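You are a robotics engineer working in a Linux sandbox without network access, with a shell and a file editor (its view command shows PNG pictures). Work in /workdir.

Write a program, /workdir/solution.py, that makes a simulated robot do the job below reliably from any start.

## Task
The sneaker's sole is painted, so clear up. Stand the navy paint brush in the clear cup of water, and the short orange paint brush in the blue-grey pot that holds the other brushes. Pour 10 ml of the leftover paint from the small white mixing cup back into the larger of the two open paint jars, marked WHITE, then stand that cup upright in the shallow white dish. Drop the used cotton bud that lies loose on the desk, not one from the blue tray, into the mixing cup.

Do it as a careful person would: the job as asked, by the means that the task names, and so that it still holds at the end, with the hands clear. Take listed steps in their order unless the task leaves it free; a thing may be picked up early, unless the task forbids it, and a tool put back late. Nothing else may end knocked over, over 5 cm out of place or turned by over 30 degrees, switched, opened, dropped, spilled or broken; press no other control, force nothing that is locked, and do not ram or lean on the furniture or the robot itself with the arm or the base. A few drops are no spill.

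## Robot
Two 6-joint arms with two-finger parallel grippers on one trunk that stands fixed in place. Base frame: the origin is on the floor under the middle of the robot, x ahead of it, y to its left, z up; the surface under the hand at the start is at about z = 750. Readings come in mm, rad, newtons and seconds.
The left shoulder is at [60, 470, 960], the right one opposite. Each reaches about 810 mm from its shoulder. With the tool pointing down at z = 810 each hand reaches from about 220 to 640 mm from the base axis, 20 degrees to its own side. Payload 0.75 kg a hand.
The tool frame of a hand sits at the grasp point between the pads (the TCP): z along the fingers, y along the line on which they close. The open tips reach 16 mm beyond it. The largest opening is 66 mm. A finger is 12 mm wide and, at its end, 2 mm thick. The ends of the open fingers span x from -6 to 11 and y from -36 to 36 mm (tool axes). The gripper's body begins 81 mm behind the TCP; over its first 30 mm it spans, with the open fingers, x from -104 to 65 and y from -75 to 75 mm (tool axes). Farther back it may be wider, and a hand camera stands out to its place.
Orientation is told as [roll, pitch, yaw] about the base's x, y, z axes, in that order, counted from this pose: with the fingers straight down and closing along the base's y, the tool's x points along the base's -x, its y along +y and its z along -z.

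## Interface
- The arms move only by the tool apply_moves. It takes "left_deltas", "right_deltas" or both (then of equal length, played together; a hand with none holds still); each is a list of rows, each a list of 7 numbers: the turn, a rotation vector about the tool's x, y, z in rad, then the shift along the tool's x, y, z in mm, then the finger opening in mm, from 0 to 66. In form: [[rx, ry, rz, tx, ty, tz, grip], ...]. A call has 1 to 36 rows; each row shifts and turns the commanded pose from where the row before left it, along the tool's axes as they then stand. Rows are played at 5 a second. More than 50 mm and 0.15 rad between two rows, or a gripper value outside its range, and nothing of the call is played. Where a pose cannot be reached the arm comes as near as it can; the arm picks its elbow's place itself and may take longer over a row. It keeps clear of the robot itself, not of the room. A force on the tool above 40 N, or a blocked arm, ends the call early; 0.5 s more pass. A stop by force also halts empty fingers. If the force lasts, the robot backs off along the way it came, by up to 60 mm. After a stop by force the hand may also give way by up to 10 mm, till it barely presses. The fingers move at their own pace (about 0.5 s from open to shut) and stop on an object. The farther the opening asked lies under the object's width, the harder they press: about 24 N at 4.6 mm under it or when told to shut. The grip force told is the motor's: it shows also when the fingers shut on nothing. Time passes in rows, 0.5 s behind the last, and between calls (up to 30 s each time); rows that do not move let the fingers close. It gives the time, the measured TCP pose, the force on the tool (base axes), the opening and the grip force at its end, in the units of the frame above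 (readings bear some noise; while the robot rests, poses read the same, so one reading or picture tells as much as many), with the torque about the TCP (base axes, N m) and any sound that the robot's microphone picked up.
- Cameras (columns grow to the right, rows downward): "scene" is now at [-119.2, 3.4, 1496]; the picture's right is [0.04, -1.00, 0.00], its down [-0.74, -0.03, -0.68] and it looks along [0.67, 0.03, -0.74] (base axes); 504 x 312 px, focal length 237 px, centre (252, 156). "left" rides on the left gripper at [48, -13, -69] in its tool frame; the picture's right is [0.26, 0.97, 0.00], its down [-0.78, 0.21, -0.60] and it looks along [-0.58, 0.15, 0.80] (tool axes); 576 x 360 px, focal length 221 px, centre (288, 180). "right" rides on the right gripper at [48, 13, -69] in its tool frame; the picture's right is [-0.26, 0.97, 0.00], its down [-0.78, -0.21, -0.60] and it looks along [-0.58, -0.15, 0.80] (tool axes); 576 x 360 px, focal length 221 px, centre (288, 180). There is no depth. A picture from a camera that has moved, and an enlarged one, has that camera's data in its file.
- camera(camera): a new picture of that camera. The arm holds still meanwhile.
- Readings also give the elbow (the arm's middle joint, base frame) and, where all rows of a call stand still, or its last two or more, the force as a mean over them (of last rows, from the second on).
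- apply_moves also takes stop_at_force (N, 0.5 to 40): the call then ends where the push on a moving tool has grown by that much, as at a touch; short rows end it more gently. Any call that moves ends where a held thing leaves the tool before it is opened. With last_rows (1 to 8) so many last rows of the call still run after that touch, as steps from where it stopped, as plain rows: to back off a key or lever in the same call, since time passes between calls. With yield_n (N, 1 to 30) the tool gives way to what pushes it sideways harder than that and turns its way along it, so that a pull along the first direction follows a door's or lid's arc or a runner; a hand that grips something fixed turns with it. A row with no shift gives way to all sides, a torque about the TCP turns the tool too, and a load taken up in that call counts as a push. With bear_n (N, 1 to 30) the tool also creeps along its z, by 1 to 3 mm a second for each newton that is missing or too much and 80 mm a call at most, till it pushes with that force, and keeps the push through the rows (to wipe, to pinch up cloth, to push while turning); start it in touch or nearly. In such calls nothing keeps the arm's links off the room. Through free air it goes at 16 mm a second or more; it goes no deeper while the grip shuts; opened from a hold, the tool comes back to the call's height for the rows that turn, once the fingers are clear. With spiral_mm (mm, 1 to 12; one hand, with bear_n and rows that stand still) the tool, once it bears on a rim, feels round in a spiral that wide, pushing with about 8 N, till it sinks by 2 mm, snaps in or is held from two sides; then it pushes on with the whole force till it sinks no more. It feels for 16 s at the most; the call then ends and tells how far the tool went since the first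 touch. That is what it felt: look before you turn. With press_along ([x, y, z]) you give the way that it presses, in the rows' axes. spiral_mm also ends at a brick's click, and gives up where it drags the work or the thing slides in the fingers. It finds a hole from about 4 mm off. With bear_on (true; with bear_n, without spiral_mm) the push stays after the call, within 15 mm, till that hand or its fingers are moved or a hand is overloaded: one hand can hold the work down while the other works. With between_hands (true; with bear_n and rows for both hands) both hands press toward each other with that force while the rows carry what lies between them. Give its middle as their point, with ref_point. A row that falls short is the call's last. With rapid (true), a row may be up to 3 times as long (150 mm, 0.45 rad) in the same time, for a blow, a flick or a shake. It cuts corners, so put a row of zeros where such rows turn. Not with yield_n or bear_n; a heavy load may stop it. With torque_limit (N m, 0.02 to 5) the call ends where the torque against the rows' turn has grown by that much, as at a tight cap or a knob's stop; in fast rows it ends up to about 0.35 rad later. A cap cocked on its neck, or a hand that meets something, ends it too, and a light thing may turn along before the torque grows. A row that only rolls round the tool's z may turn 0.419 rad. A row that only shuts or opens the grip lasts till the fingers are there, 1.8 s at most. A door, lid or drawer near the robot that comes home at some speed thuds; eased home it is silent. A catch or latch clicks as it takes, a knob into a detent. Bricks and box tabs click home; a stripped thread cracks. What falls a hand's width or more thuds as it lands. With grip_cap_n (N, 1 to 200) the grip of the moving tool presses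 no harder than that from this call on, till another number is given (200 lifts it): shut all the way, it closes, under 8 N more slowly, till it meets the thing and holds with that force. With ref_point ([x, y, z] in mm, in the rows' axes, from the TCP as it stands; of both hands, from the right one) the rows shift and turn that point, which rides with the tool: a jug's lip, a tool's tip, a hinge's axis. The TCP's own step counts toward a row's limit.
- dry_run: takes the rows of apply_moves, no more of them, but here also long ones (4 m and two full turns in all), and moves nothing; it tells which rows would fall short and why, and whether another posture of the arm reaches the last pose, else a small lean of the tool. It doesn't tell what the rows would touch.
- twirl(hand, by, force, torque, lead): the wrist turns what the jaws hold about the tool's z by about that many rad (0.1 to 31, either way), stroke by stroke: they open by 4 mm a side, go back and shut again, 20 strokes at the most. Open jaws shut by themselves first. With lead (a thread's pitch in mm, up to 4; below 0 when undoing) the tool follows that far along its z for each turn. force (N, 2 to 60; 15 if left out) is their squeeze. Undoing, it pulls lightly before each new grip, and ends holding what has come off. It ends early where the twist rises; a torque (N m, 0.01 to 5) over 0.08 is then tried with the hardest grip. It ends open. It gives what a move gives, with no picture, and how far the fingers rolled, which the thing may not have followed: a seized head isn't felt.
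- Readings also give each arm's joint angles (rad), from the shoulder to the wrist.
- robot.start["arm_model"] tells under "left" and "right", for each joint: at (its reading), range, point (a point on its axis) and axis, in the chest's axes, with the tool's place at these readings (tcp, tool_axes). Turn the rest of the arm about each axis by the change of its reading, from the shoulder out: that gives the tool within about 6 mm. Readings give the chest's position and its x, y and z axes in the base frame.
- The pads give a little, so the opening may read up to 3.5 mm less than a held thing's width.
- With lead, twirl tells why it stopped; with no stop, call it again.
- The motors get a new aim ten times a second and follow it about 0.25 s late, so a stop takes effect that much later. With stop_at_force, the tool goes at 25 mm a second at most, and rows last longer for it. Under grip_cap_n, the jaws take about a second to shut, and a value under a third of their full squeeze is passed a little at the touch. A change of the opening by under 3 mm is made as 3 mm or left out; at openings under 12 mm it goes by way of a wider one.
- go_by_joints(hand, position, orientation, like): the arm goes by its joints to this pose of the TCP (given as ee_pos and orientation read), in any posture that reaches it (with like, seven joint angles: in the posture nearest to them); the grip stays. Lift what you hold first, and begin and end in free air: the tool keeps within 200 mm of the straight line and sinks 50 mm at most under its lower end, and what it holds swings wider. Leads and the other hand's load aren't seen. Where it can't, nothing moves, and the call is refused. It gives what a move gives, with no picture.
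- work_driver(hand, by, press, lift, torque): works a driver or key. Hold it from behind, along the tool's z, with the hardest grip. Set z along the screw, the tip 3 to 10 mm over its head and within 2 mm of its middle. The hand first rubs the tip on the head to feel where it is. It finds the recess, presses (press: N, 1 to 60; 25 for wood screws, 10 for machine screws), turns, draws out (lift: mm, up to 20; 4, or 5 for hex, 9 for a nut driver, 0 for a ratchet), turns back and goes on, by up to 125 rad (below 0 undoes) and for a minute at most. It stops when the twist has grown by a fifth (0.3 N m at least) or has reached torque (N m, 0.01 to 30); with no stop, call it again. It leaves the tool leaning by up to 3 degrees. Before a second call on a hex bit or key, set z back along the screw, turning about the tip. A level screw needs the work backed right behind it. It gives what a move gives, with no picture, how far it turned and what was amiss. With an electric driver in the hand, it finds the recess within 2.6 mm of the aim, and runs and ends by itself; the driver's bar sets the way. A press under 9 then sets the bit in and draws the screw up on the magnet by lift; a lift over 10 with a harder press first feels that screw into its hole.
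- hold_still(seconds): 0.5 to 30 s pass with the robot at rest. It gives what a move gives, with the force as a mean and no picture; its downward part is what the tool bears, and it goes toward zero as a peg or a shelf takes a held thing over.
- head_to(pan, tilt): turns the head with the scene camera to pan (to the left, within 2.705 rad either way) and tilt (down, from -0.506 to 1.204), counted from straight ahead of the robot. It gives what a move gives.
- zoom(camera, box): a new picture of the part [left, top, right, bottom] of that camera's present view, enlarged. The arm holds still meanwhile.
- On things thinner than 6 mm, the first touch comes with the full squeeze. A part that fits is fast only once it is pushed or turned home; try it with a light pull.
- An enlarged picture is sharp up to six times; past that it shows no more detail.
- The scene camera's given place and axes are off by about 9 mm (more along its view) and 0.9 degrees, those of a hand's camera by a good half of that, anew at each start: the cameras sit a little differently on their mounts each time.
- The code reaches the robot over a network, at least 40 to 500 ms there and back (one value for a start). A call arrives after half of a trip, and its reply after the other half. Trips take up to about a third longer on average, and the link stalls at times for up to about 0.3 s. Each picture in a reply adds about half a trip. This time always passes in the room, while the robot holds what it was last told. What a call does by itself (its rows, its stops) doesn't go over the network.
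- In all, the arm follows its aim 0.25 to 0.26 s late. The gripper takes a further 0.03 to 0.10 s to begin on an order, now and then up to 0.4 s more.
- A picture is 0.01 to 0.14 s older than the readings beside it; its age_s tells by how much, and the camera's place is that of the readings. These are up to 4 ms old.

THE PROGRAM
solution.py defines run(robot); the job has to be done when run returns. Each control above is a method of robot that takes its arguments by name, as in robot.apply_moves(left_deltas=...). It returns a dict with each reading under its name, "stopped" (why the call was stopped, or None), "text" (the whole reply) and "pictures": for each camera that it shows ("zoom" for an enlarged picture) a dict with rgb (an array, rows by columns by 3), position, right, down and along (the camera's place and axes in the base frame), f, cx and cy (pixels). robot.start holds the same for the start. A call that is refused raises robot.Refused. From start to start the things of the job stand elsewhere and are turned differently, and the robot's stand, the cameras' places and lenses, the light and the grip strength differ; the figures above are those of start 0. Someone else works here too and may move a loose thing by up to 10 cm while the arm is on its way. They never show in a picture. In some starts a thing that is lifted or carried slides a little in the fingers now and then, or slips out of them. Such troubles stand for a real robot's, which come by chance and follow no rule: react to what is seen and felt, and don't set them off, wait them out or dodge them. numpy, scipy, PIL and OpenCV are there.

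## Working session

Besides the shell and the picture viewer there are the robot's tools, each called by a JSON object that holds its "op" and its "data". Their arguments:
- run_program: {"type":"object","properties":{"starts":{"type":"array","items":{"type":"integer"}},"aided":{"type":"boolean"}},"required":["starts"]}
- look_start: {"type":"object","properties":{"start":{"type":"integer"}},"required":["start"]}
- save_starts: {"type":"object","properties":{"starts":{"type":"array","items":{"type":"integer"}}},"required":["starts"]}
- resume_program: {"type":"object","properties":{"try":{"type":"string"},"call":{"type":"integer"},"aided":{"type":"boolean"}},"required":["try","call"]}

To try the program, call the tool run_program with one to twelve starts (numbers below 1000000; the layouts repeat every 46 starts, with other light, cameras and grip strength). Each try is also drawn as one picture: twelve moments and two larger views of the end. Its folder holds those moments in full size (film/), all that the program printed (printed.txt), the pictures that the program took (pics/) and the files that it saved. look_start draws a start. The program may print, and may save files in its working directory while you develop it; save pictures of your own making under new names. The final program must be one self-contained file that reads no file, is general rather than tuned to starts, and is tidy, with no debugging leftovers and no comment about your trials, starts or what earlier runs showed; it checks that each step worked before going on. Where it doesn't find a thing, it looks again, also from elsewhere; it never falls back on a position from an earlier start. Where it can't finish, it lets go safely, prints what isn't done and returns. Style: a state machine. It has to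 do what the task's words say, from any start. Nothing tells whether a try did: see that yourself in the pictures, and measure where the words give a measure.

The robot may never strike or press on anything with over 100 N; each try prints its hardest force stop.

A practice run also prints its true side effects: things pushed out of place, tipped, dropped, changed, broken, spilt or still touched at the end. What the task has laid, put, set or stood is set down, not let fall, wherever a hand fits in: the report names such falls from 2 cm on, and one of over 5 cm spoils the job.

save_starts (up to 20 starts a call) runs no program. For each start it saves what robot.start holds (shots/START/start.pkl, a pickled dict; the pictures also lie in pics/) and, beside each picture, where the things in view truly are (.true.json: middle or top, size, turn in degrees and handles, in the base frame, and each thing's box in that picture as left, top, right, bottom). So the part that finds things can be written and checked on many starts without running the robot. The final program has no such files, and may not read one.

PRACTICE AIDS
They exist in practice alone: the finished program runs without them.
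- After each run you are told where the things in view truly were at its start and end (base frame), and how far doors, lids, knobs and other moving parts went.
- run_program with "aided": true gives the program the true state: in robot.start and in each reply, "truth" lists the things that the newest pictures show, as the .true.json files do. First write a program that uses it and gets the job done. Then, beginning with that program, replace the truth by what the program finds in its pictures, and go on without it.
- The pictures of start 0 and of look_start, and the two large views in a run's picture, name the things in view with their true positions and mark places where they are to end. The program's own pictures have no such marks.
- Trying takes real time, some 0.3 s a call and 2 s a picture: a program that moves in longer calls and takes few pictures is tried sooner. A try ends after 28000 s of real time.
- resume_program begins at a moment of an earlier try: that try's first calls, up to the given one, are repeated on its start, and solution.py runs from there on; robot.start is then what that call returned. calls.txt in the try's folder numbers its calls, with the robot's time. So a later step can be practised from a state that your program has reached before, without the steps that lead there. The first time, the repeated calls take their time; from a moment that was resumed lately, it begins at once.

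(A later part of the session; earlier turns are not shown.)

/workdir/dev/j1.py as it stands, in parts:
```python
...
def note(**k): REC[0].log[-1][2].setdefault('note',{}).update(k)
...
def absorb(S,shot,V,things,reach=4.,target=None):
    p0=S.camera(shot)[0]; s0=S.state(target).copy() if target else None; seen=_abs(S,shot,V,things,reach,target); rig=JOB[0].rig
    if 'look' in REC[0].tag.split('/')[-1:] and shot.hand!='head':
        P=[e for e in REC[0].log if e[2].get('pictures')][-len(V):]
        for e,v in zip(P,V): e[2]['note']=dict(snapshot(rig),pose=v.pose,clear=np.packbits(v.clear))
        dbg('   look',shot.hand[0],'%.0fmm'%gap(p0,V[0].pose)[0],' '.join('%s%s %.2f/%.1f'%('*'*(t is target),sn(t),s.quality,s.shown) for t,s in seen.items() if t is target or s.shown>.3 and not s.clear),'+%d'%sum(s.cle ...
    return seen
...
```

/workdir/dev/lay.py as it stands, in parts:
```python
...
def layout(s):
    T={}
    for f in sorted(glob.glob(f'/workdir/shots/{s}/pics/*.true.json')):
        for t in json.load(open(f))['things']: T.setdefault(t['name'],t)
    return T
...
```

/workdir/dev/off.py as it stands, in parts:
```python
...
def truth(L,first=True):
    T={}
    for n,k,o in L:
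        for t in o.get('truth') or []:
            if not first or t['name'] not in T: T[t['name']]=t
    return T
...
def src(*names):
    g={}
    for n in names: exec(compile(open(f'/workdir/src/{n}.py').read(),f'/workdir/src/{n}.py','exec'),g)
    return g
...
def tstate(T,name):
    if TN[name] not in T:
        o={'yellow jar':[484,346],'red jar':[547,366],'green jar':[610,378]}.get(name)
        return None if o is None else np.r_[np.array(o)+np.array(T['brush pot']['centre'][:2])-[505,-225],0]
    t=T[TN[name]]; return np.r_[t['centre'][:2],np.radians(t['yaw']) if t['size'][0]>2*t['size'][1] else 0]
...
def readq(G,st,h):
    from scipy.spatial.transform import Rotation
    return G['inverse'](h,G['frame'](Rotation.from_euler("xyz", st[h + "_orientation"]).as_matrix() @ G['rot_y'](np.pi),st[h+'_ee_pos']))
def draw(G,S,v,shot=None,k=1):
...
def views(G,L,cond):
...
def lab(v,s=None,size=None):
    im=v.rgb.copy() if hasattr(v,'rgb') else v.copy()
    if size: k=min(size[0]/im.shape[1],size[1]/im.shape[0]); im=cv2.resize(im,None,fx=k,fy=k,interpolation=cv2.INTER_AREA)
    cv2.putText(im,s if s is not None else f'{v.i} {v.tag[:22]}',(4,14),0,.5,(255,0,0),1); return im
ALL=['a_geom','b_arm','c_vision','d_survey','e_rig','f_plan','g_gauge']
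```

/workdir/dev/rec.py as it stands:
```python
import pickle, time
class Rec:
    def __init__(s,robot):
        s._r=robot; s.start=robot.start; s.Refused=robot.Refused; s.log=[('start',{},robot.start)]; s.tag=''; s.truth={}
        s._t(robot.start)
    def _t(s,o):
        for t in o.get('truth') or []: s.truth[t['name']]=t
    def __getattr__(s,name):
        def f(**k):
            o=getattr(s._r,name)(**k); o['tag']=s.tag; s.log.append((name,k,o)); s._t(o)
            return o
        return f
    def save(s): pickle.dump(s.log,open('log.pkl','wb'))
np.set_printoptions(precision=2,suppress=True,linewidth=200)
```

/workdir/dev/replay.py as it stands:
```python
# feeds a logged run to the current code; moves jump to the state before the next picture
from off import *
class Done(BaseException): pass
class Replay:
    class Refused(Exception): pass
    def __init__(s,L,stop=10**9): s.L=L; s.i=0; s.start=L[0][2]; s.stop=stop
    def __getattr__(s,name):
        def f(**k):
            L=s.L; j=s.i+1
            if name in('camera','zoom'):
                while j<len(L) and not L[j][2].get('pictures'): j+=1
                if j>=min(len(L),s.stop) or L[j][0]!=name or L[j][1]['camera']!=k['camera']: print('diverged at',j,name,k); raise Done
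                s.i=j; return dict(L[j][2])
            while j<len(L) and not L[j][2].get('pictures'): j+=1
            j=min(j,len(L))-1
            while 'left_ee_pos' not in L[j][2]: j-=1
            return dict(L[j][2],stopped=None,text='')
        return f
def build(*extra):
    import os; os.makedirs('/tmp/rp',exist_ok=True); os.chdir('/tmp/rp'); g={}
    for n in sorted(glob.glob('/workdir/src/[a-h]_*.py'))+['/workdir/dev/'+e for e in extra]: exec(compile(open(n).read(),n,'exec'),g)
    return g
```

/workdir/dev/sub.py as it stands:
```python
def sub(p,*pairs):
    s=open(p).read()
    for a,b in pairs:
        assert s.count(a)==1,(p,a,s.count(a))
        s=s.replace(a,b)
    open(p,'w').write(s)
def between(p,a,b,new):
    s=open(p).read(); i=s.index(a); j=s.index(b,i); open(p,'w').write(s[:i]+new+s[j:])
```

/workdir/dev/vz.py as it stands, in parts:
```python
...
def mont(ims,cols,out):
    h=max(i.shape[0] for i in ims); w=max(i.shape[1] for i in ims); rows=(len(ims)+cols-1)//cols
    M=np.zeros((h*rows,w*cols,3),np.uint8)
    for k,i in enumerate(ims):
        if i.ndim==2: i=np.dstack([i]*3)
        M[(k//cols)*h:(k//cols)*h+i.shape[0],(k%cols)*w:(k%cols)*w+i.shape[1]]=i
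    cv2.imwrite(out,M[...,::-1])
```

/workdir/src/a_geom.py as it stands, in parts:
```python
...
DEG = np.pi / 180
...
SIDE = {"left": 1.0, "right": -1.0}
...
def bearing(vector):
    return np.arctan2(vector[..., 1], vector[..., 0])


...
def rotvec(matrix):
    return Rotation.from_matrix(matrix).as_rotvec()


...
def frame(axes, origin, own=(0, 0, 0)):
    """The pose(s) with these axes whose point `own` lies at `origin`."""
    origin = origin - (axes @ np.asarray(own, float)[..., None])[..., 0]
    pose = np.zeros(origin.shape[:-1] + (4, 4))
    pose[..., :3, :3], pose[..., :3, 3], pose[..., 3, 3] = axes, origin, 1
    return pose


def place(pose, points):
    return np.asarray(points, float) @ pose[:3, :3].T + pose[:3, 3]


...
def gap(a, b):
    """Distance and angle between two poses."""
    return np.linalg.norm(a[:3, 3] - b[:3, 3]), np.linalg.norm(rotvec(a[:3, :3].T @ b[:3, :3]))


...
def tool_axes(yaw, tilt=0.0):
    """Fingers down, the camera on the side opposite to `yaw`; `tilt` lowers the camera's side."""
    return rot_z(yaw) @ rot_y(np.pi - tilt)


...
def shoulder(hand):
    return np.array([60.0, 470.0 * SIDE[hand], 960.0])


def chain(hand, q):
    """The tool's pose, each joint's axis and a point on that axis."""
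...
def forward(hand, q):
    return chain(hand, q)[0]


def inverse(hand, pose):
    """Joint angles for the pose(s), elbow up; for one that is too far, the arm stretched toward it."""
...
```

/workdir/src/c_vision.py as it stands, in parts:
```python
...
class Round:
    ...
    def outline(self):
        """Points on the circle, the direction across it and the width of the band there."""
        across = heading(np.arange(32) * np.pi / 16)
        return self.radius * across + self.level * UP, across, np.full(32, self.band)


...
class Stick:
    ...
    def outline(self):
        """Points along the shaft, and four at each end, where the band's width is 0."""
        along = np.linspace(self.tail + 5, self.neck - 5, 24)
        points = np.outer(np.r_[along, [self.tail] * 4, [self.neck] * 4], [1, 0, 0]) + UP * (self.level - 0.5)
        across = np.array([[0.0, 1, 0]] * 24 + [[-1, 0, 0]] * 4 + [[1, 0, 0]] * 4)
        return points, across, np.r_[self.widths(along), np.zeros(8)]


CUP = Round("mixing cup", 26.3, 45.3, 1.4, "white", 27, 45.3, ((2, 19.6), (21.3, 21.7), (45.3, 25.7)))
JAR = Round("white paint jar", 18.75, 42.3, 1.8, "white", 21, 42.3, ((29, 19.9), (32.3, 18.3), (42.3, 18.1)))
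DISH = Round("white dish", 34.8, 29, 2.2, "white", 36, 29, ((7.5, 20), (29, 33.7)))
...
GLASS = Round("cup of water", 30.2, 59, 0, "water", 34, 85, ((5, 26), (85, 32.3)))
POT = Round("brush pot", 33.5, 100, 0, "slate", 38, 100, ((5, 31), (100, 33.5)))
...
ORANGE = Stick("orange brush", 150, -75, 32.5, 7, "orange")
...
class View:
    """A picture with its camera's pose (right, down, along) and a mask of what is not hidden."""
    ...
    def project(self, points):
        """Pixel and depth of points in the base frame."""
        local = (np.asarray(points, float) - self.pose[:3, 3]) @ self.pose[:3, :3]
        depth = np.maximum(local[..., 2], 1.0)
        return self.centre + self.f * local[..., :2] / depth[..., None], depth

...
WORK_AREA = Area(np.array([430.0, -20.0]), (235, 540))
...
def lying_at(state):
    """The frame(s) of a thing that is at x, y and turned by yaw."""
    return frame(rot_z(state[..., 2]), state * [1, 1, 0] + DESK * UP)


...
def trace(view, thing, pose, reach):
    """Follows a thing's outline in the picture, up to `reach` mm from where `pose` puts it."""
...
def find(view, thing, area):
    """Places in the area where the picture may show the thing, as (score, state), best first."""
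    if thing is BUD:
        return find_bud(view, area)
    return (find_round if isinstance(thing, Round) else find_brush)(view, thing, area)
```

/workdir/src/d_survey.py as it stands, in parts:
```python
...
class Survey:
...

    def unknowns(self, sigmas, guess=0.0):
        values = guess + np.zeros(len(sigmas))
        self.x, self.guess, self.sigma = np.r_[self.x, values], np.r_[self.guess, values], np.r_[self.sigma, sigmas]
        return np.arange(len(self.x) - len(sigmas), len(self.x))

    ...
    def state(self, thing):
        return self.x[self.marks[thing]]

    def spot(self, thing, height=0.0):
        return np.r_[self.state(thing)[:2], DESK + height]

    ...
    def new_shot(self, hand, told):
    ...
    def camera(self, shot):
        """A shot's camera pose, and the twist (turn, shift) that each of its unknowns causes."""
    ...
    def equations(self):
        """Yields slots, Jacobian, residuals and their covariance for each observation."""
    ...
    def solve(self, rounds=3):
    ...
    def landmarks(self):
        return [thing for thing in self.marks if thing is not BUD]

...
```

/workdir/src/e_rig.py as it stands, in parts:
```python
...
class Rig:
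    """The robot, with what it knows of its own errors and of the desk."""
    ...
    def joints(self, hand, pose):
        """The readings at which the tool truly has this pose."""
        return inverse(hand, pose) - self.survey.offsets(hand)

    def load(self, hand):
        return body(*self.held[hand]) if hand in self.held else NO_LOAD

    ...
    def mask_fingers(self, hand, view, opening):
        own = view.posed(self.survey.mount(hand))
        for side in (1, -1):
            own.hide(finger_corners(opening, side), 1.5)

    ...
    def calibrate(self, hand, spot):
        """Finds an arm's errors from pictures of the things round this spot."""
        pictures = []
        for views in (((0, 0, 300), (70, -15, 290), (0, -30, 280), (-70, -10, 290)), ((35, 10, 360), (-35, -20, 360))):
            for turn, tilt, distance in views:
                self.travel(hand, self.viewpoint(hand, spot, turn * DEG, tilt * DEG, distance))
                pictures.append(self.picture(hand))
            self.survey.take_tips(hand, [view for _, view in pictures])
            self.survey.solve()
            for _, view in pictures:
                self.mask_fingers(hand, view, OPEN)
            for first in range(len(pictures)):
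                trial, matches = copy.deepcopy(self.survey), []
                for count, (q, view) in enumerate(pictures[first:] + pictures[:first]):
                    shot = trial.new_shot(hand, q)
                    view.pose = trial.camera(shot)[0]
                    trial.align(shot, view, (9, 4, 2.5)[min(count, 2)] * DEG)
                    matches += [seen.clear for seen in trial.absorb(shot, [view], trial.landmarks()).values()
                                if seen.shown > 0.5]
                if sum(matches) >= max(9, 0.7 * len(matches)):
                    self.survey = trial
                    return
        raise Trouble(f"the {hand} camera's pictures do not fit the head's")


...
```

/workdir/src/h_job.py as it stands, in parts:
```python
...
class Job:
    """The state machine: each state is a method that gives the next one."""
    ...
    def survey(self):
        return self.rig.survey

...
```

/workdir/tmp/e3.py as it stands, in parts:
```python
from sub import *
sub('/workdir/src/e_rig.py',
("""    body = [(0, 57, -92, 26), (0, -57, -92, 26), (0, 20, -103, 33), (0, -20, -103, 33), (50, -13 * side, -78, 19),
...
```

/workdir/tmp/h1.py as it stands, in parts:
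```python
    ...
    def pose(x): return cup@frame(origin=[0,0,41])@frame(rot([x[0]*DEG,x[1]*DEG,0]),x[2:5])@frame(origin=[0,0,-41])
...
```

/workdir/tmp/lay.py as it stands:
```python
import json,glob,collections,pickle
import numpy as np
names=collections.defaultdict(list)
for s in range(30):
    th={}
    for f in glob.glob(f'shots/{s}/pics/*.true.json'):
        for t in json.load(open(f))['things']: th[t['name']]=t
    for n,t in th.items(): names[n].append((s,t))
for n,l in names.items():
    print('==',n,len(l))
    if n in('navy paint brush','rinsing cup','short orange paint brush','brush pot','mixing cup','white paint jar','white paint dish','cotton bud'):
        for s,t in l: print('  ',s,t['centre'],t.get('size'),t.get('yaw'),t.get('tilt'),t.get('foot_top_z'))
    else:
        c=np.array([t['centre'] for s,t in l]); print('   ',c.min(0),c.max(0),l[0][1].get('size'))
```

```bash
cd /workdir && cat dev/lay.py; cat > tmp/j7.py <<'E'
from off import *
import lay
G=src(*ALL); globals().update(G)
for nm in ['white paint jar','mixing cup','white paint dish','rinsing cup','brush pot','navy paint brush','short orange paint brush','cotton bud']:
    P=np.array([lay.layout(s)[nm]['centre'][:2] for s in range(30) if nm in lay.layout(s)]); print(nm,len(P),P.min(0),P.max(0))
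print(sorted({k for s in range(30) for k in lay.layout(s)}))
ims=[]
for run in sorted(glob.glob('runs/01[349]_*')):
    L=load(run[5:]); T=truth(L); V=views(G,L,lambda t,n,k:'head_view' in t and 'look_over' in t)
    if not V or not T: continue
    v=V[0]; o=run[5:]
    for th in (JAR,CUP,DISH):
        t=tstate(T,th.name); o+=' | '+th.name[-3:]
        for sc,st in find(v,th,WORK_AREA)[:4]:
            q=trace(v,th,lying_at(st),3.)
            if q.clear or np.linalg.norm(st[:2]-t[:2])<15: o+=' %s%.2f/%.2f'%('*'*int(np.linalg.norm(st[:2]-t[:2])<15),sc,q.quality)+('' if np.linalg.norm(st[:2]-t[:2])<15 else '@%d,%d'%(st[0],st[1]))
    print(o)
    if run.endswith('019_start7'): cv2.imwrite('tmp/a.png',v.rgb[...,::-1])
E
./py tmp/j7.py
```

```text
import json,glob,numpy as np
def layout(s):
    T={}
    for f in sorted(glob.glob(f'/workdir/shots/{s}/pics/*.true.json')):
        for t in json.load(open(f))['things']: T.setdefault(t['name'],t)
    return T
if __name__=='__main__':
    N=['navy paint brush','short orange paint brush','rinsing cup','brush pot','mixing cup','white paint jar','white paint dish','cotton bud']
    for s in range(30):
        T=layout(s); o=f'{s:2d} '
        for n in N:
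            t=T.get(n); o+=('-' if t is None else '%d,%d'%tuple(t['centre'][:2])+(',%d'%t['yaw'] if t['size'][0]>2*t['size'][1] else '')).ljust(14 if 'brush'==n[-5:] else 9)
        if 'cotton bud' in T:
            b=np.array(T['cotton bud']['centre'][:2]); o+=' L%d R%d g%d'%(np.hypot(*(b-[60,470])),np.hypot(*(b-[60,-470])),np.hypot(*(b-T['rinsing cup']['centre'][:2])))
        print(o)
    seen={}
    for s in range(30):
        T=layout(s); dy=T['brush pot']['centre'][1]+225; dx=T['brush pot']['centre'][0]-505
        for n,t in T.items():
            if n not in N and 'size' in t and n not in seen and 380<t['centre'][0]-dx<720 and abs(t['centre'][1]-dy)<480 and t['centre'][2]>750: seen[n]=(t['centre'][0]-dx,t['centre'][1]-dy,t['size'][0],t['size'][1],t['foot_top_z'][1],t['yaw'])
    print('; '.join(f'{n} '+','.join('%d'%x for x in v) for n,v in seen.items()))
white paint jar 30 [268.  52.] [496. 319.]
mixing cup 30 [ 238. -107.] [443. 192.]
white paint dish 30 [237. 115.] [402. 425.]
rinsing cup 30 [ 408. -175.] [588.  75.]
brush pot 30 [ 455. -325.] [ 555. -175.]
navy paint brush 30 [ 246. -434.] [418. -90.]
short orange paint brush 30 [ 231. -222.] [462.  53.]
cotton bud 25 [408. -91.] [590. 165.]
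['black jar cap', 'black paint jar', 'brown sneaker', 'brush pot', 'cotton bud', 'folded cleaning cloth', 'grey insole', 'middle desk drawer', 'mixing cup', 'navy paint brush', 'open wax tin', 'red jar cap', 'red paint brush', 'red paint jar', 'rinsing cup', 'short orange paint brush', 'wax dauber', 'white paint dish', 'white paint jar', 'yellow jar cap', 'yellow paint brush', 'yellow paint jar']
013_start0 | jar 0.65/0.97@427,169 | cup 0.67/0.97@335,176 | ish 0.67/0.96@304,385
013_start1 | jar *0.72/0.98 | cup *0.71/0.97 | ish *0.82/0.99 0.52/0.82@477,-49 0.45/0.79@487,-50
013_start3 | jar *0.68/0.97 *0.45/0.70 | cup *0.71/0.94 | ish *0.78/0.96 0.42/0.87@529,-92
014_start0 | jar 0.64/0.95@427,169 0.52/0.78@415,167 | cup 0.66/0.97@335,176 | ish 0.66/0.96@304,385
014_start1 | jar *0.72/1.00 | cup *0.73/0.97 | ish *0.81/0.99 *0.58/0.71 0.52/0.86@477,-49 0.46/0.78@487,-50
014_start2 | jar *0.72/0.99 | cup *0.70/0.91 | ish *0.77/0.97 0.53/0.81@473,-101 0.43/0.94@483,-101
014_start4 | jar 0.69/0.97@448,83 | cup *0.75/0.93 | ish 0.74/0.97@379,243 0.49/0.85@510,-138 0.47/0.75@504,-136
014_start5 | jar *0.77/0.98 *0.50/0.86 | cup *0.75/0.99 *0.50/0.45 | ish *0.74/0.96 *0.52/0.50 0.50/0.81@518,-10
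014_start6 | jar *0.74/1.00 *0.46/0.47 | cup *0.77/0.94 | ish *0.74/0.95 *0.60/0.57 0.49/0.77@520,-51
019_start0 | jar 0.63/1.00@427,170 0.53/0.75@415,167 | cup *0.68/0.98 | ish 0.69/0.96@304,385
019_start12 | jar *0.81/0.96 0.60/0.78@230,-67 | cup *0.79/0.98 | ish *0.81/0.97 0.47/0.87@508,-125
019_start3 | jar *0.68/0.97 *0.45/0.70 | cup *0.71/0.94 | ish *0.78/0.96 0.42/0.87@529,-92
019_start4 | jar 0.69/0.97@448,83 | cup *0.75/0.93 | ish 0.74/0.97@379,243 0.49/0.85@510,-138 0.47/0.75@504,-136
019_start6 | jar *0.74/1.00 *0.46/0.47 | cup *0.77/0.94 | ish *0.74/0.95 *0.60/0.57 0.49/0.77@520,-51
019_start7 | jar 0.77/1.00@643,286 *0.76/0.92 | cup *0.67/0.98 | ish *0.79/0.98 0.55/0.82@464,-46
019_start8 | jar 0.71/0.99@339,137 | cup 0.79/0.97@230,-70 | ish 0.76/0.96@282,326 0.56/0.83@463,-132 0.43/0.83@473,-135
019_start9 | jar 0.73/1.00@413,184 0.62/0.76@253,-99 *0.46/0.67 | cup *0.75/0.97 | ish *0.75/0.99 0.53/0.94@491,-161
```

View /workdir/tmp/a.png

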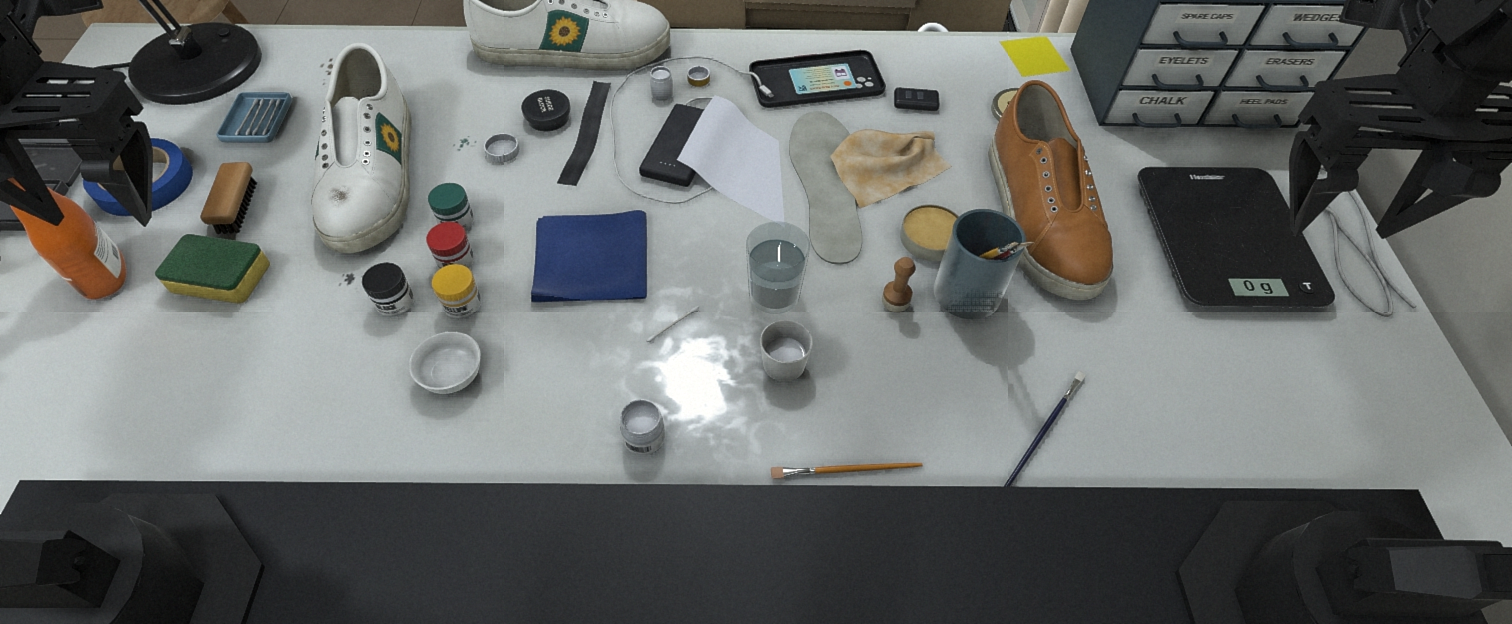

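```bash
cd /workdir && grep -E "^==|look|!!|grasp" runs/019_start8/dbg.txt | cut -c1-150 | awk 'NR<=200' | grep -vE "look_over|recover" | sed -n '1,200p' | awk '!/^==/ || /pick|calib|gauge|search|inspect/' | head -90
```

```text
== calibrate:navy t=4 call 11 left
== calibrate:navy t=30 call 23 right
== inspect_pot:navy t=56 call 37
   look r 2mm  +2 [1.8 0.1]
== search:navy t=61 call 41 cotton bud
   look r 0mm  +0 
   grasp right  tilt -20 bank 0 skew 0 1
== pick:navy t=70 call 45
   look r 1mm  +1 [-0.1  0.5]
   look r 0mm  +0 
   look r 1mm  +3 [-0.1  0.3]
   grasp right relay tilt 44 bank 10 skew 15 -1
== pick:orange t=126 call 82
   look r 0mm  +0 [-0.  0.]
   !! Trouble('the orange brush does not show where it was')
   grasp right relay tilt 39 bank 10 skew 15 -1
== pick:orange t=139 call 93
   look r 0mm  +0 [-0.  0.]
   !! Trouble('the orange brush does not show where it was')
   grasp right relay tilt 44 bank 10 skew 15 -1
== pick:orange t=153 call 104
   look r 0mm  +0 [-0.  0.]
   !! Trouble('the orange brush does not show where it was')
   grasp right relay tilt 39 bank 10 skew 15 -1
== pick:orange t=166 call 115
   look r 0mm  +0 [-0.  0.]
   !! Trouble('the orange brush does not show where it was')
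   grasp right relay tilt 44 bank 10 skew 15 -1
== pick:orange t=180 call 126
   look r 0mm  +0 [-0.  0.]
   !! Trouble('the orange brush does not show where it was')
   grasp right relay tilt 39 bank 10 skew 15 -1
== pick:orange t=193 call 137
   look r 0mm  +0 [-0.  0.]
   !! Trouble('the orange brush does not show where it was')
   grasp right relay tilt 49 bank 10 skew 15 -1
== pick:orange t=207 call 148
   look r 0mm  +0 [0. 0.]
   !! Trouble('the orange brush does not show where it was')
   grasp right relay tilt 39 bank 10 skew 15 -1
== pick:orange t=221 call 159
   look r 0mm  +0 [ 0. -0.]
   !! Trouble('the orange brush does not show where it was')
== gauge:cup t=234 call 176
   look r 3mm  +2 [0.7 0.6]
   look r 2mm  +1 [0.3 0.5]
   look r 1mm  +1 [0.3 0. ]
   grasp left  tilt 36 bank 0 skew 77 1
== pick:cup t=252 call 188
   look l 0mm cup 0.36/0.8 orange 0.02/1.0 +0 [ 0. -0.]
   !! Trouble('the mixing cup does not show where it was')
   grasp left  tilt 28 bank 0 skew 77 1
== pick:cup t=272 call 201
   look l 0mm cup 0.53/1.0 orange 0.02/1.0 +0 [-0.  0.]
   !! Trouble('the mixing cup does not show where it was')
   grasp left  tilt 28 bank 0 skew 77 1
== pick:cup t=289 call 212
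   look l 0mm cup 0.56/1.0 orange 0.01/0.7 +0 [-0.  0.]
   !! Trouble('the mixing cup does not show where it was')
   grasp left  tilt 44 bank 0 skew 77 1
== pick:cup t=303 call 223
   look l 0mm cup 0.40/0.9 orange 0.01/1.0 +0 [-0.  0.]
   !! Trouble('the mixing cup does not show where it was')
   grasp left  tilt 52 bank 0 skew 77 1
== pick:cup t=318 call 234
   look l 1mm cup 0.65/0.7 orange 0.07/1.0 +0 [0. 0.]
   !! Trouble('the mixing cup does not show where it was')
   grasp left  tilt 28 bank 0 skew 77 1
== pick:cup t=332 call 245
   look l 0mm cup 0.55/1.0 orange 0.01/1.0 +0 [0. 0.]
   !! Trouble('the mixing cup does not show where it was')
   grasp left  tilt 28 bank 0 skew 77 1
== pick:cup t=348 call 256
   look l 5mm cup 0.36/1.0 +1 [0. 0.]
   !! Trouble('the mixing cup does not show where it was')
   grasp left  tilt 52 bank 0 skew 77 1
== pick:cup t=362 call 267
   look l 0mm cup 0.27/0.8 orange 0.04/1.0 +0 [0. 0.]
   !! Trouble('the mixing cup does not show where it was')
== search:bud t=377 call 284 cup in the dish
   look r 1mm  +2 
   look l 4mm  +3 
   look l 1mm red 0.65/0.3 +2 
   look l 2mm  +3 
   look r 0mm  +3 
   look r 1mm  +2 
   look r 0mm  +0 
   grasp right  tilt 30 bank 0 skew 0 1
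== pick:bud t=418 call 316
   look r 0mm *bud 0.90/0.8 +0 [-12.3  -1.3]
```

```bash
cd /workdir && cat > tmp/e.py <<'E'
from sub import *
sub('src/d_survey.py',('''    def unknowns(self, sigmas''','''    def fork(self):
        """A copy on which to try further shots."""
        other = copy.copy(self)
        other.x, other.shots, other.latest = self.x.copy(), list(self.shots), dict(self.latest)
        return other

    def unknowns(self, sigmas'''))
sub('src/e_rig.py',('copy.deepcopy(self.survey)','self.survey.fork()'))
E
./py tmp/e.py; cat > tmp/s8.py <<'E'
from off import *
G=src(*ALL); globals().update(G)
L=load('019_start8'); T=truth(L); ims=[]
for v in views(G,L,lambda t,n,k:n=='camera' and (t.startswith('pick:cup') or t.startswith('pick:ora')))[::3]:
    im=v.rgb.copy(); o=f'{v.i} '
    for th in (CUP,ORANGE,JAR,GLASS):
        if th.name not in v.note['marks']: continue
        st=v.note['marks'][th.name]; t=tstate(T,th.name)
        for u in v.project(place(lying_at(st),th.outline()[0]))[0]:
            if abs(u).max()<2000: cv2.circle(im,tuple(u.astype(int)),1,(255,0,0),-1)
        s=trace(v,th,lying_at(st),25); o+=' %s err%s q%.2f/%.1f sh%.0f'%(th.name[-3:],(st-t)[:2].round(),s.quality,s.shown,s.shift)
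    h=v.cam; last=[e for e in L[:v.i] if 'left_ee_pos' in e[2]][-1][2]; q=readq(G,last,h)
    print(o,'\n   q',q,'off',(inverse(h,v.note['tools'][h])-q)/DEG); ims.append(lab(im,f'{v.i} {v.tag[:12]}'))
for v in views(G,L,lambda t,n,k:n=='camera' and k['camera']=='left' and (t.startswith('cal') or t.startswith('search'))):
    last=[e for e in L[:v.i] if 'left_ee_pos' in e[2]][-1][2]; q=readq(G,last,'left'); print(v.i,v.tag[:9],q,(inverse('left',v.note['tools']['left'])-q)/DEG)
mont(ims,3,'tmp/a.png')
E
./py tmp/s8.py
```

```text
84  cup err[ 2. -4.] q1.00/0.3 sh2 ush err[ 0. -4.] q1.00/0.2 sh1 jar err[ 2. -5.] q0.00/0.0 sh0 ter err[ 0. -6.] q0.00/0.0 sh0 
   q [ 0.66  0.43  2.16  1.03  1.   -2.22] off [-0.35 -0.65  1.24  0.   -1.17 -1.62]
117  cup err[ 2. -4.] q1.00/0.4 sh2 ush err[ 0. -4.] q1.00/0.3 sh1 jar err[ 2. -5.] q0.00/0.0 sh0 ter err[ 0. -6.] q0.00/0.0 sh0 
   q [ 0.69  0.4   2.15  0.95  0.95 -2.11] off [-0.35 -0.65  1.24  0.   -1.17 -1.62]
150  cup err[ 2. -4.] q1.00/0.3 sh1 ush err[ 0. -4.] q1.00/0.2 sh1 jar err[ 2. -5.] q0.00/0.0 sh0 ter err[ 0. -6.] q0.00/0.0 sh0 
   q [ 0.61  0.47  2.18  1.11  1.05 -2.32] off [-0.35 -0.65  1.24  0.   -1.17 -1.62]
203  cup err[ 3. -3.] q0.87/1.0 sh24 ush err[ 2. -3.] q0.87/1.0 sh23 jar err[ 3. -4.] q0.00/0.0 sh0 ter err[ 2. -4.] q0.00/0.0 sh0 
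   q [ 1.09  0.97  0.87  0.45  1.43 -1.87] off [-0.98 -0.46 -2.29  1.47  3.22 -0.51]
236  cup err[ 3. -3.] q0.77/0.7 sh19 ush err[ 2. -3.] q0.29/1.0 sh21 jar err[ 3. -4.] q0.00/0.0 sh0 ter err[ 1. -4.] q0.00/0.0 sh0 
   q [ 1.05  0.62  1.76  1.43  0.55 -1.98] off [-0.98 -0.56 -2.25  1.5   3.25 -0.54]
269  cup err[ 3. -3.] q0.65/0.8 sh17 ush err[ 2. -3.] q0.71/1.0 sh19 jar err[ 4. -3.] q0.00/0.0 sh0 ter err[ 2. -4.] q0.00/0.0 sh0 
   q [ 0.98  0.81  1.37  1.02  1.06 -1.95] off [-1.19 -0.02 -2.38  1.47  3.03 -0.66]
13 calibrate [ 0.61  0.13  1.63 -0.    1.4   0.02] [ 0.  0. -0.  0. -0. -0.]
16 calibrate [0.42 0.34 1.37 0.24 1.55 1.12] [ 0.  0.  0. -0. -0. -0.]
19 calibrate [0.6  0.51 1.13 0.   1.77 0.02] [ 0. -0.  0. -0. -0.  0.]
22 calibrate [ 0.69  0.25  1.5  -0.16  1.47 -1.19] [-0.  0. -0. -0.  0. -0.]
292 search:bu [ 0.64  0.11  2.24 -0.03  0.95  0.01] [-0.91  0.67 -2.19  0.9   2.97 -0.25]
296 search:bu [ 0.62  0.11  2.22 -0.01  0.96 -0.  ] [-0.82  0.82 -2.25  0.94  2.98 -0.49]
300 search:bu [ 0.92  0.54  1.52 -0.02  1.23  0.01] [-0.73  0.9  -2.38  0.78  2.97  0.  ]
```

View /workdir/tmp/a.png

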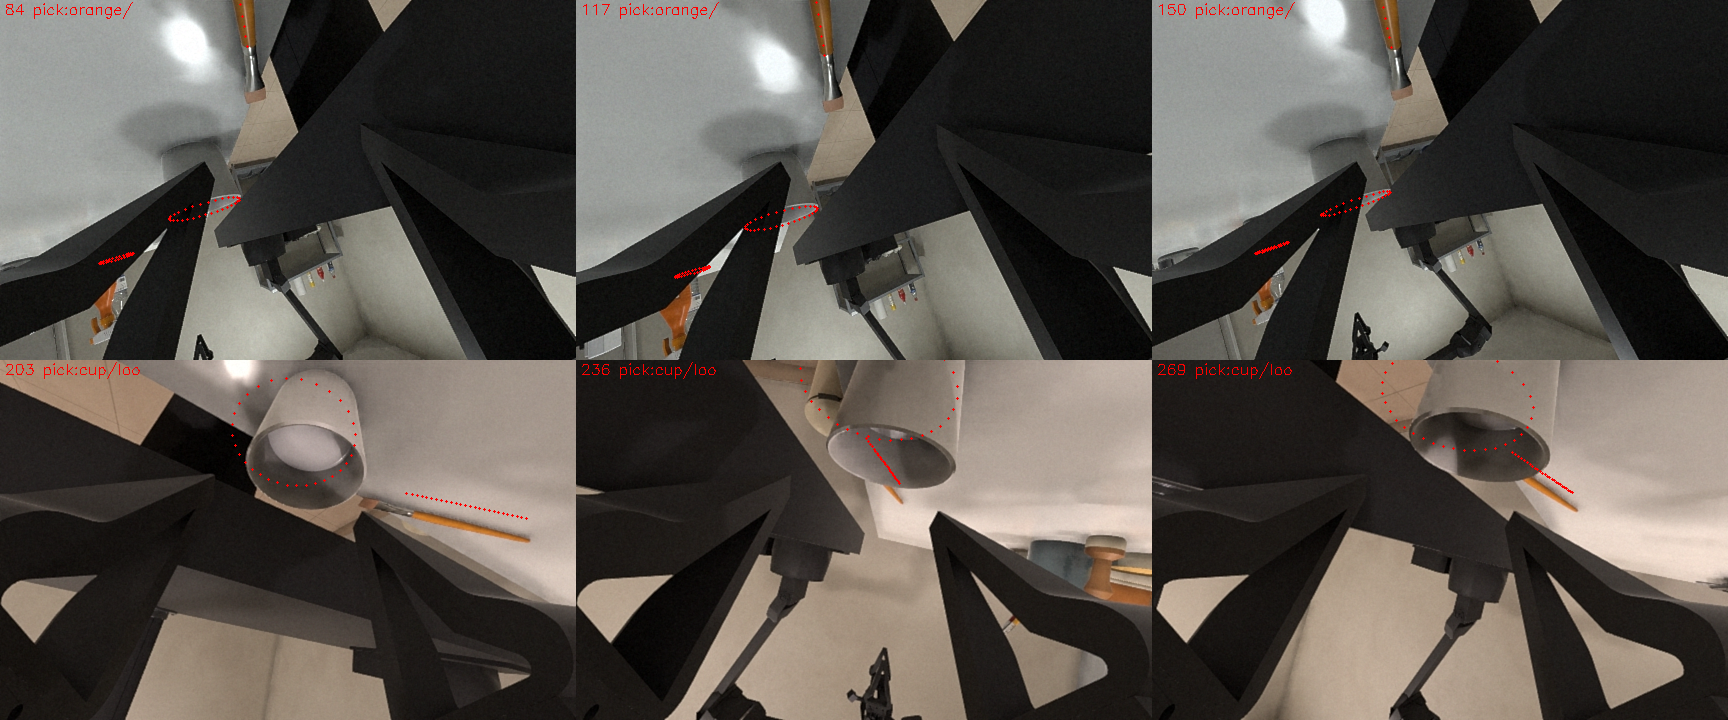

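```bash
cd /workdir && cat > tmp/s8b.py <<'E'
from replay import *
G=build('rec.py','j1.py'); L=load('019_start8'); R=Replay(L,82)
globals().update({k:v for k,v in G.items() if k not in('run','note')})
_c=Rig.calibrate
def cal(self,hand,spot):
    _c(self,hand,spot); S=self.survey; T=truth(L)
    print(hand,'joints',S.x[S.joints[hand]]/DEG,'mount',S.x[S.mounts[hand]]/np.r_[[DEG]*3,1,1,1],'head',S.x[S.head]/np.r_[[DEG]*3,1,1,1])
    nm={tuple(v):k.name for k,v in S.marks.items()}
    for sh in S.shots:
        if sh.hand==hand: print('  ',sh.told,S.x[sh.slots[6:12]]/DEG,[nm[tuple(s)][:6] for s,t in sh.traces])
    print('  ',[(t.name[:6],(S.state(t)-tstate(T,t.name))[:2].round()) for t in S.marks])
Rig.calibrate=cal
try: G['run'](R)
except Done: pass
S=G['JOB'][0].rig.survey; rig=G['JOB'][0].rig
print('left',S.x[S.joints['left']]/DEG,S.x[S.mounts['left']]/np.r_[[DEG]*3,1,1,1])
ims=[]
for i in (13,16,19,22):
    v=View(L[i][2]['pictures']['left']); sh=[s for s in S.shots if s.hand=='left']; q=readq(G,L[i-1][2],'left'); sh=min(sh,key=lambda s:abs(s.told-q).max()); v.pose=S.camera(sh)[0]; ims.append(draw(G,S,v,sh))
for i in (203,236,269,292,300):
    v=View(L[i][2]['pictures']['left']); q=readq(G,[e for e in L[:i] if 'left_ee_pos' in e[2]][-1][2],'left'); rig.mask_fingers('left',v,66)
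    sh=S.new_shot('left',q); p0=v.pose=S.camera(sh)[0]
    seen=S.absorb(sh,[v],S.landmarks(),30.); seen=S.absorb(sh,[v],S.landmarks(),15.)
    print(i,(v.pose-p0)[:3,3],rotvec(v.pose[:3,:3]@p0[:3,:3].T)/DEG,[(t.name[:6],round(s.quality,2)) for t,s in seen.items() if s.shown>.3],S.x[sh.slots[6:12]]/DEG); ims.append(draw(G,S,v,sh))
print('left',S.x[S.joints['left']]/DEG,S.x[S.mounts['left']]/np.r_[[DEG]*3,1,1,1])
for sh in S.shots:
    if sh.hand=='left': print('  ',sh.told,S.x[sh.slots[6:12]]/DEG)
mont(ims,3,'/workdir/tmp/a.png')
E
./py tmp/s8b.py 2>&1 | cut -c1-330
```

```text
left joints [ 0.14  1.2  -3.03  1.27  2.69  0.15] mount [ 0.26 -0.27 -0.06  1.66  2.47 -1.04] head [ 0.46  0.01  0.76 -1.51 -1.49  7.71]
   [ 0.61  0.13  1.63 -0.    1.4   0.02] [-0.05 -0.17 -0.02 -0.06  0.08 -0.03] ['white ']
   [0.42 0.34 1.37 0.24 1.55 1.12] [ 0.03 -0.47  0.18  0.12  0.38 -0.18] ['white ', 'white ', 'yellow']
   [0.6  0.51 1.13 0.   1.77 0.02] [-0.01  0.02 -0.17 -0.23 -0.24 -0.1 ] ['white ', 'yellow']
   [ 0.69  0.25  1.5  -0.16  1.47 -1.19] [ 0.03  0.63 -0.01  0.18 -0.2   0.3 ] ['mixing', 'white ', 'white ', 'cup of', 'yellow', 'green ', 'orange']
   [('mixing', array([ -2., -11.])), ('white ', array([  0., -12.])), ('white ', array([  3., -12.])), ('cup of', array([ -4., -14.])), ('brush ', array([ -8., -14.])), ('yellow', array([  1., -15.])), ('red ja', array([  2., -15.])), ('green ', array([  0., -17.])), ('navy b', array([ -7., -12.])), ('orange', array([ -5., -12.]
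right joints [-0.33 -0.91  1.51  0.07 -1.24 -1.56] mount [-0.34 -0.28 -0.17  2.38 -3.41  2.8 ] head [ 0.59 -0.23  0.49 -5.28 -1.26  9.65]
   [ 0.8   0.09  1.68 -0.    1.38  0.02] [ 0.05  0.03 -0.15 -0.03  0.   -0.02] ['mixing', 'cup of', 'brush ', 'green ', 'navy b']
   [ 0.95  0.25  1.5  -0.23  1.51 -1.11] [-0.01 -0.11  0.05  0.19 -0.08  0.02] ['mixing', 'white ', 'white ', 'cup of', 'orange']
   [0.78 0.47 1.2  0.01 1.74 0.01] [-0.03  0.08  0.06 -0.    0.02  0.04] ['mixing', 'cup of', 'brush ', 'navy b']
   [0.68 0.27 1.48 0.17 1.48 1.2 ] [-0.02 -0.    0.05 -0.16  0.04 -0.06] ['cup of', 'brush ', 'navy b', 'orange']
   [('mixing', array([ 0., -4.])), ('white ', array([ 2., -5.])), ('white ', array([ 3., -5.])), ('cup of', array([-1., -7.])), ('brush ', array([-4., -6.])), ('yellow', array([ 2., -7.])), ('red ja', array([ 3., -7.])), ('green ', array([ 1., -8.])), ('navy b', array([-3., -5.])), ('orange', array([-1., -5.]))]
diverged at 84 camera {'camera': 'right'}
left [-0.79 -0.44 -2.32  1.48  3.22 -0.41] [ 0.43 -0.34 -0.04  4.71  1.49  7.81]
203 [ 4.19  8.66 -8.45] [1.57 0.36 0.49] [('mixing', np.float32(1.0)), ('orange', np.float32(0.98))] [-0.01  0.15  0.11 -0.06  0.11  0.07]
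236 [-4.63  2.89 -1.66] [0.46 0.81 0.06] [('mixing', np.float32(0.97))] [0.05 0.05 0.18 0.09 0.2  0.15]
269 [-1.4   0.41 -0.46] [ 0.26 -0.09 -0.27] [('mixing', np.float32(1.0))] [ 0.08 -0.02  0.12 -0.14  0.05 -0.03]
292 [ 0.86 -1.47 -0.43] [0.11 0.44 0.16] [('white ', np.float32(0.98)), ('yellow', np.float32(0.95))] [ 0.02  0.2  -0.06  0.16  0.    0.01]
300 [-0.39 -0.47 -0.65] [ 0.27 -0.29 -0.09] [('white ', np.float32(0.97)), ('cup of', np.float32(0.85)), ('yellow', np.float32(0.94))] [ 0.07  0.11 -0.1  -0.17 -0.03  0.04]
left [-0.28  0.35 -1.28  0.81  2.41  0.59] [ 0.06 -0.28 -0.12  1.13  2.42 -2.55]
   [ 0.61  0.13  1.63 -0.    1.4   0.02] [-0.03 -0.25 -0.13  0.01  0.02 -0.02]
   [0.42 0.34 1.37 0.24 1.55 1.12] [-0.01 -0.48  0.11  0.03  0.28 -0.16]
   [0.6  0.51 1.13 0.   1.77 0.02] [-0.01 -0.05 -0.13 -0.23 -0.14 -0.12]
   [ 0.69  0.25  1.5  -0.16  1.47 -1.19] [-0.08  0.37 -0.01  0.34 -0.28  0.17]
   [ 1.09  0.97  0.87  0.45  1.43 -1.87] [-0.04  0.13 -0.08 -0.05 -0.08 -0.04]
   [ 1.05  0.62  1.76  1.43  0.55 -1.98] [0.   0.03 0.19 0.08 0.16 0.14]
   [ 0.98  0.81  1.37  1.02  1.06 -1.95] [ 0.09 -0.04  0.15 -0.16  0.08 -0.03]
   [ 0.64  0.11  2.24 -0.03  0.95  0.01] [ 0.01  0.18 -0.02  0.16  0.01  0.02]
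   [ 0.92  0.54  1.52 -0.02  1.23  0.01] [ 0.07  0.11 -0.1  -0.17 -0.03  0.04]
```

View /workdir/tmp/a.png

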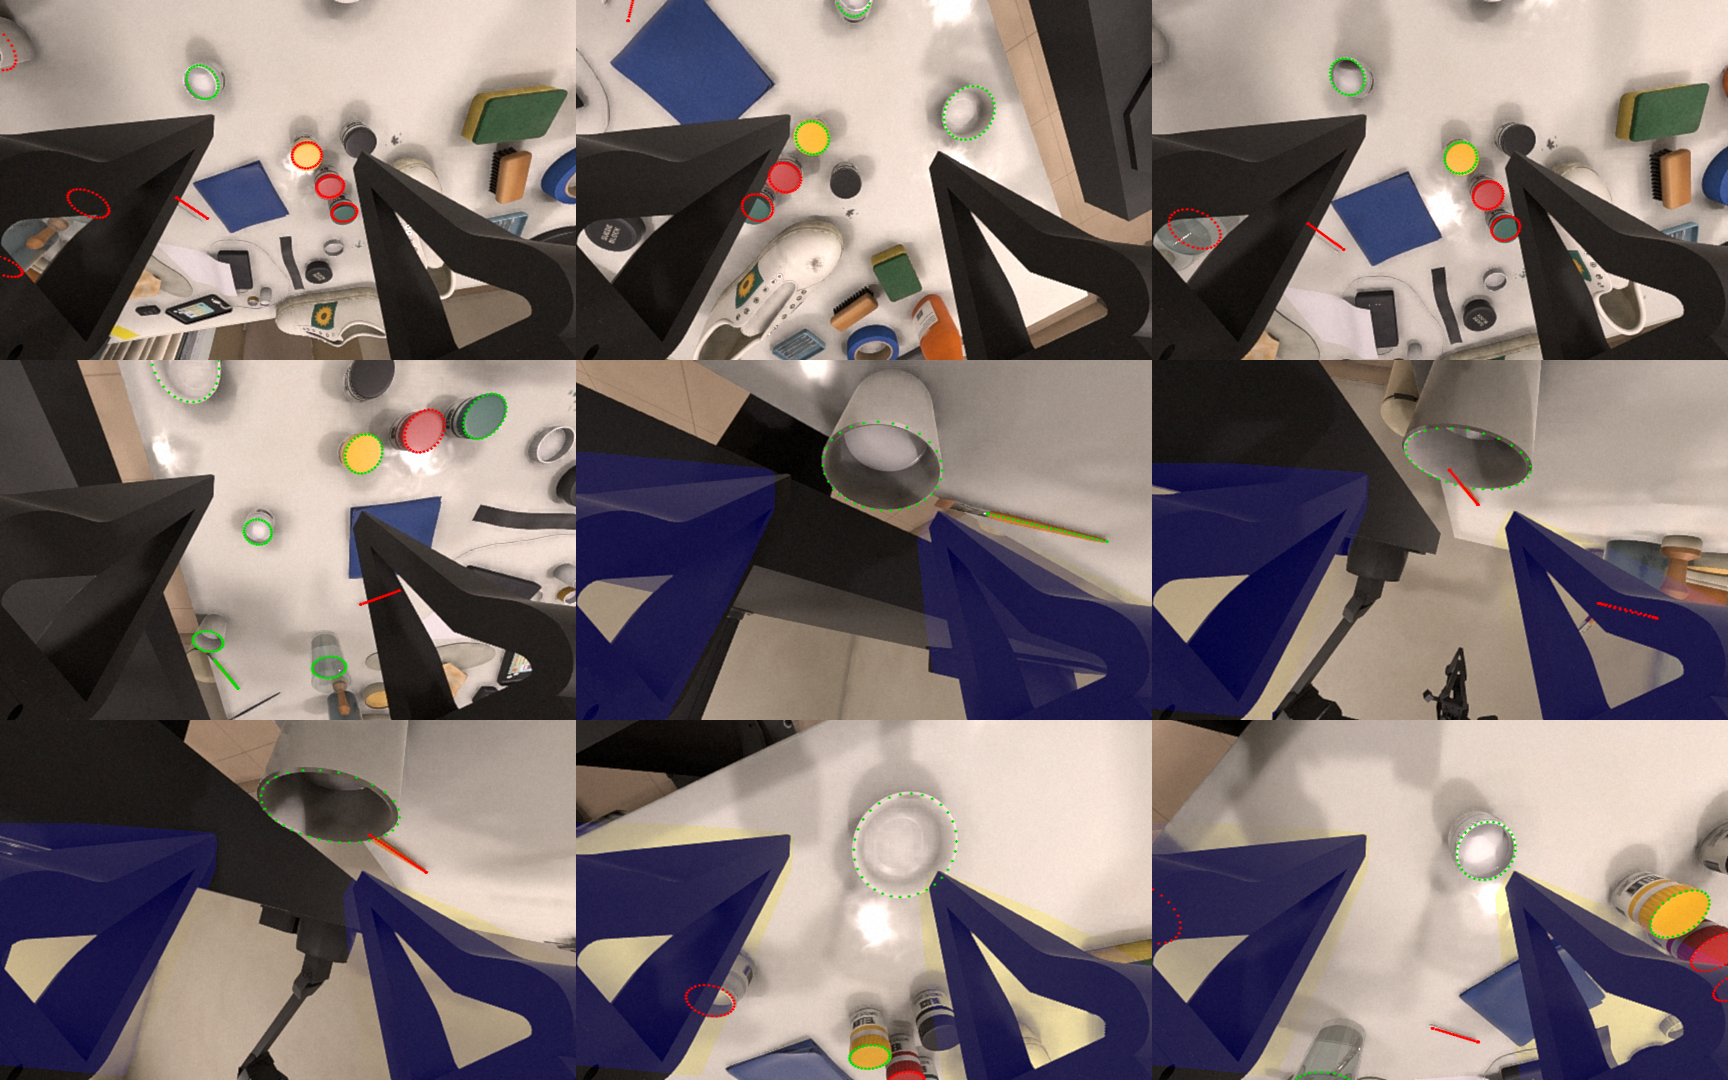

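```bash
cd /workdir && for s in 0 3 4 6 7 9 12; do echo -n "$s: "; grep -E "^   look" runs/019_start$s/dbg.txt | awk '{printf "%s%s ", $2, $3}' | sed 's/mm//g' | cut -c1-260; echo; done; cat > tmp/s8c.py <<'E'
from replay import *
G=build('rec.py','j1.py'); 
globals().update({k:v for k,v in G.items() if k not in('run','note')})
def cov(S):
    M=np.diag(S.sigma**-2)
    for sl,J,e,C in S.equations(): M[np.ix_(sl,sl)]+=J.T@np.linalg.solve(C,J)
    sc=np.outer(S.sigma,S.sigma); return np.linalg.inv(M*sc)*sc
def doubt(S,C,hand,pose,thing):
    tool,ax,pt=chain(hand,inverse(hand,pose)); J=np.zeros((3,len(S.x))); J[:,S.joints[hand]]=np.cross(ax,tool[:3,3]-pt).T; J[0,S.marks[thing][0]]=J[1,S.marks[thing][1]]=-1
    return np.sqrt(np.trace(J@C@J.T))
for run in sys.argv[1:]:
    L=load(run); R=Replay(L,10**6); st={}
    def insp(self):
        S=self.survey; st['C']=cov(S); st['S']=S.fork(); st['m']=dict(S.marks); raise Done
    Job.inspect_pot=insp
    try: G['run'](R)
    except Done: pass
    S=st['S']; o=run
    for h in SIDE:
        N=[e[2]['note'] for e in L if 'note' in e[2] and 'tools' in e[2]['note'] and e[1].get('camera')==h]; i=[i for i,e in enumerate(L) if 'note' in e[2] and 'tools' in e[2]['note'] and e[1].get('camera')==h][-1]
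        q=readq(G,[e for e in L[:i] if 'left_ee_pos' in e[2]][-1][2],h); off=inverse(h,N[-1]['tools'][h])-q
        o+=' | '+h[0]
        for th in (CUP,GLASS,DISH if h=='left' else POT):
            if th not in S.marks: continue
            p=frame(tool_axes(bearing(S.spot(th)-shoulder(h))+.5,.5),S.spot(th,50)); q=inverse(h,p)
            o+=' %s σ%.1f d%.1f'%(th.name[-3:],doubt(S,st['C'],h,p,th),gap(forward(h,q+off),forward(h,q+S.x[S.joints[h]]))[0])
    print(o)
E
./py tmp/s8c.py 019_start{0,3,4,6,7,8,9,12} 2>&1 | cut -c1-330
```

```text
0: r2 l0 r0 r2 r1 r1 r3 r2 r2 r3 r1 l2 l1 l1 l1 l1 l3 l1 l3 l0 l0 l1 

3: r3 l0 r2 r0 r0 r1 r0 r0 r0 r1 l5 l3 l2 l2 l1 l1 l0 l1 l0 l0 l0 

4: r2 r0 r1 r3 r0 r0 r1 r2 r1 r1 r1 l4 l2 l1 l1 l1 l2 l0 l1 

6: r2 l0 r3 r0 r3 r1 r0 r0 r1 l1 l0 l1 l1 l1 l1 l2 l1 l0 l0 l0 l0 

7: r3 l4 r2 r1 r0 r0 r3 r1 r1 r2 r1 r2 r2 r2 r2 r0 r1 l3 l0 l1 r0 r1 r2 r1 r1 r1 r1 l1 l0 r0 r0 l4 r0 l1 l2 r0 r0 l3 r0 l0 l0 l1 r0 l1 l0 l1 r3 r1 l0 l3 l1 l4 l1 l1 r3 r0 l1 r1 l2 r1 r5 l1 l1 r0 r1 l1 r1 l2 r1 l1 r0 l1 r1 l0 r0 l1 l0 r1 r0 r2 l0 l0 l0 l0 l0 l0 l0

9: r2 r0 r2 r0 r0 r1 r1 r1 r0 

12: r4 r2 r2 r1 l3 r2 r1 r1 r0 r1 r3 r1 r2 r2 r1 l3 l2 l3 l2 l1 r4 r4 r0 r5 l1 l2 l0 l2 

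019_start0 | l cup σ3.9 d4.6 ter σ3.1 d5.4 ish σ6.2 d4.1 | r cup σ5.3 d3.9 ter σ3.5 d3.5 pot σ3.8 d2.7
019_start3 | l cup σ3.1 d4.7 ter σ6.4 d7.4 ish σ4.0 d3.2 | r cup σ5.3 d4.6 ter σ3.4 d4.1 pot σ3.7 d3.6
019_start4 | l cup σ3.2 d6.0 ter σ4.6 d3.1 ish σ4.5 d10.6 | r cup σ3.0 d1.2 ter σ2.9 d1.2 pot σ4.1 d1.3
019_start6 | l cup σ2.8 d1.4 ter σ3.8 d0.7 ish σ5.1 d2.0 | r cup σ3.4 d4.0 ter σ2.9 d3.8 pot σ3.3 d3.3
019_start7 | l cup σ4.6 d11.3 ter σ4.9 d12.1 ish σ3.6 d7.1 | r cup σ2.7 d1.0 ter σ2.9 d1.2 pot σ3.6 d0.9
019_start8 | l cup σ5.8 d12.3 ter σ6.8 d15.2 ish σ4.6 d6.5 | r cup σ3.2 d6.5 ter σ3.0 d5.9 pot σ3.9 d6.4
019_start9 | l cup σ5.7 d9.2 ter σ6.5 d5.3 ish σ5.1 d12.1 | r cup σ3.1 d1.2 ter σ2.8 d1.4 pot σ3.9 d1.2
019_start12 | l cup σ4.7 d7.0 ter σ5.8 d8.3 ish σ4.8 d5.7 | r cup σ3.8 d9.2 ter σ2.8 d11.5 pot σ3.8 d9.7
```

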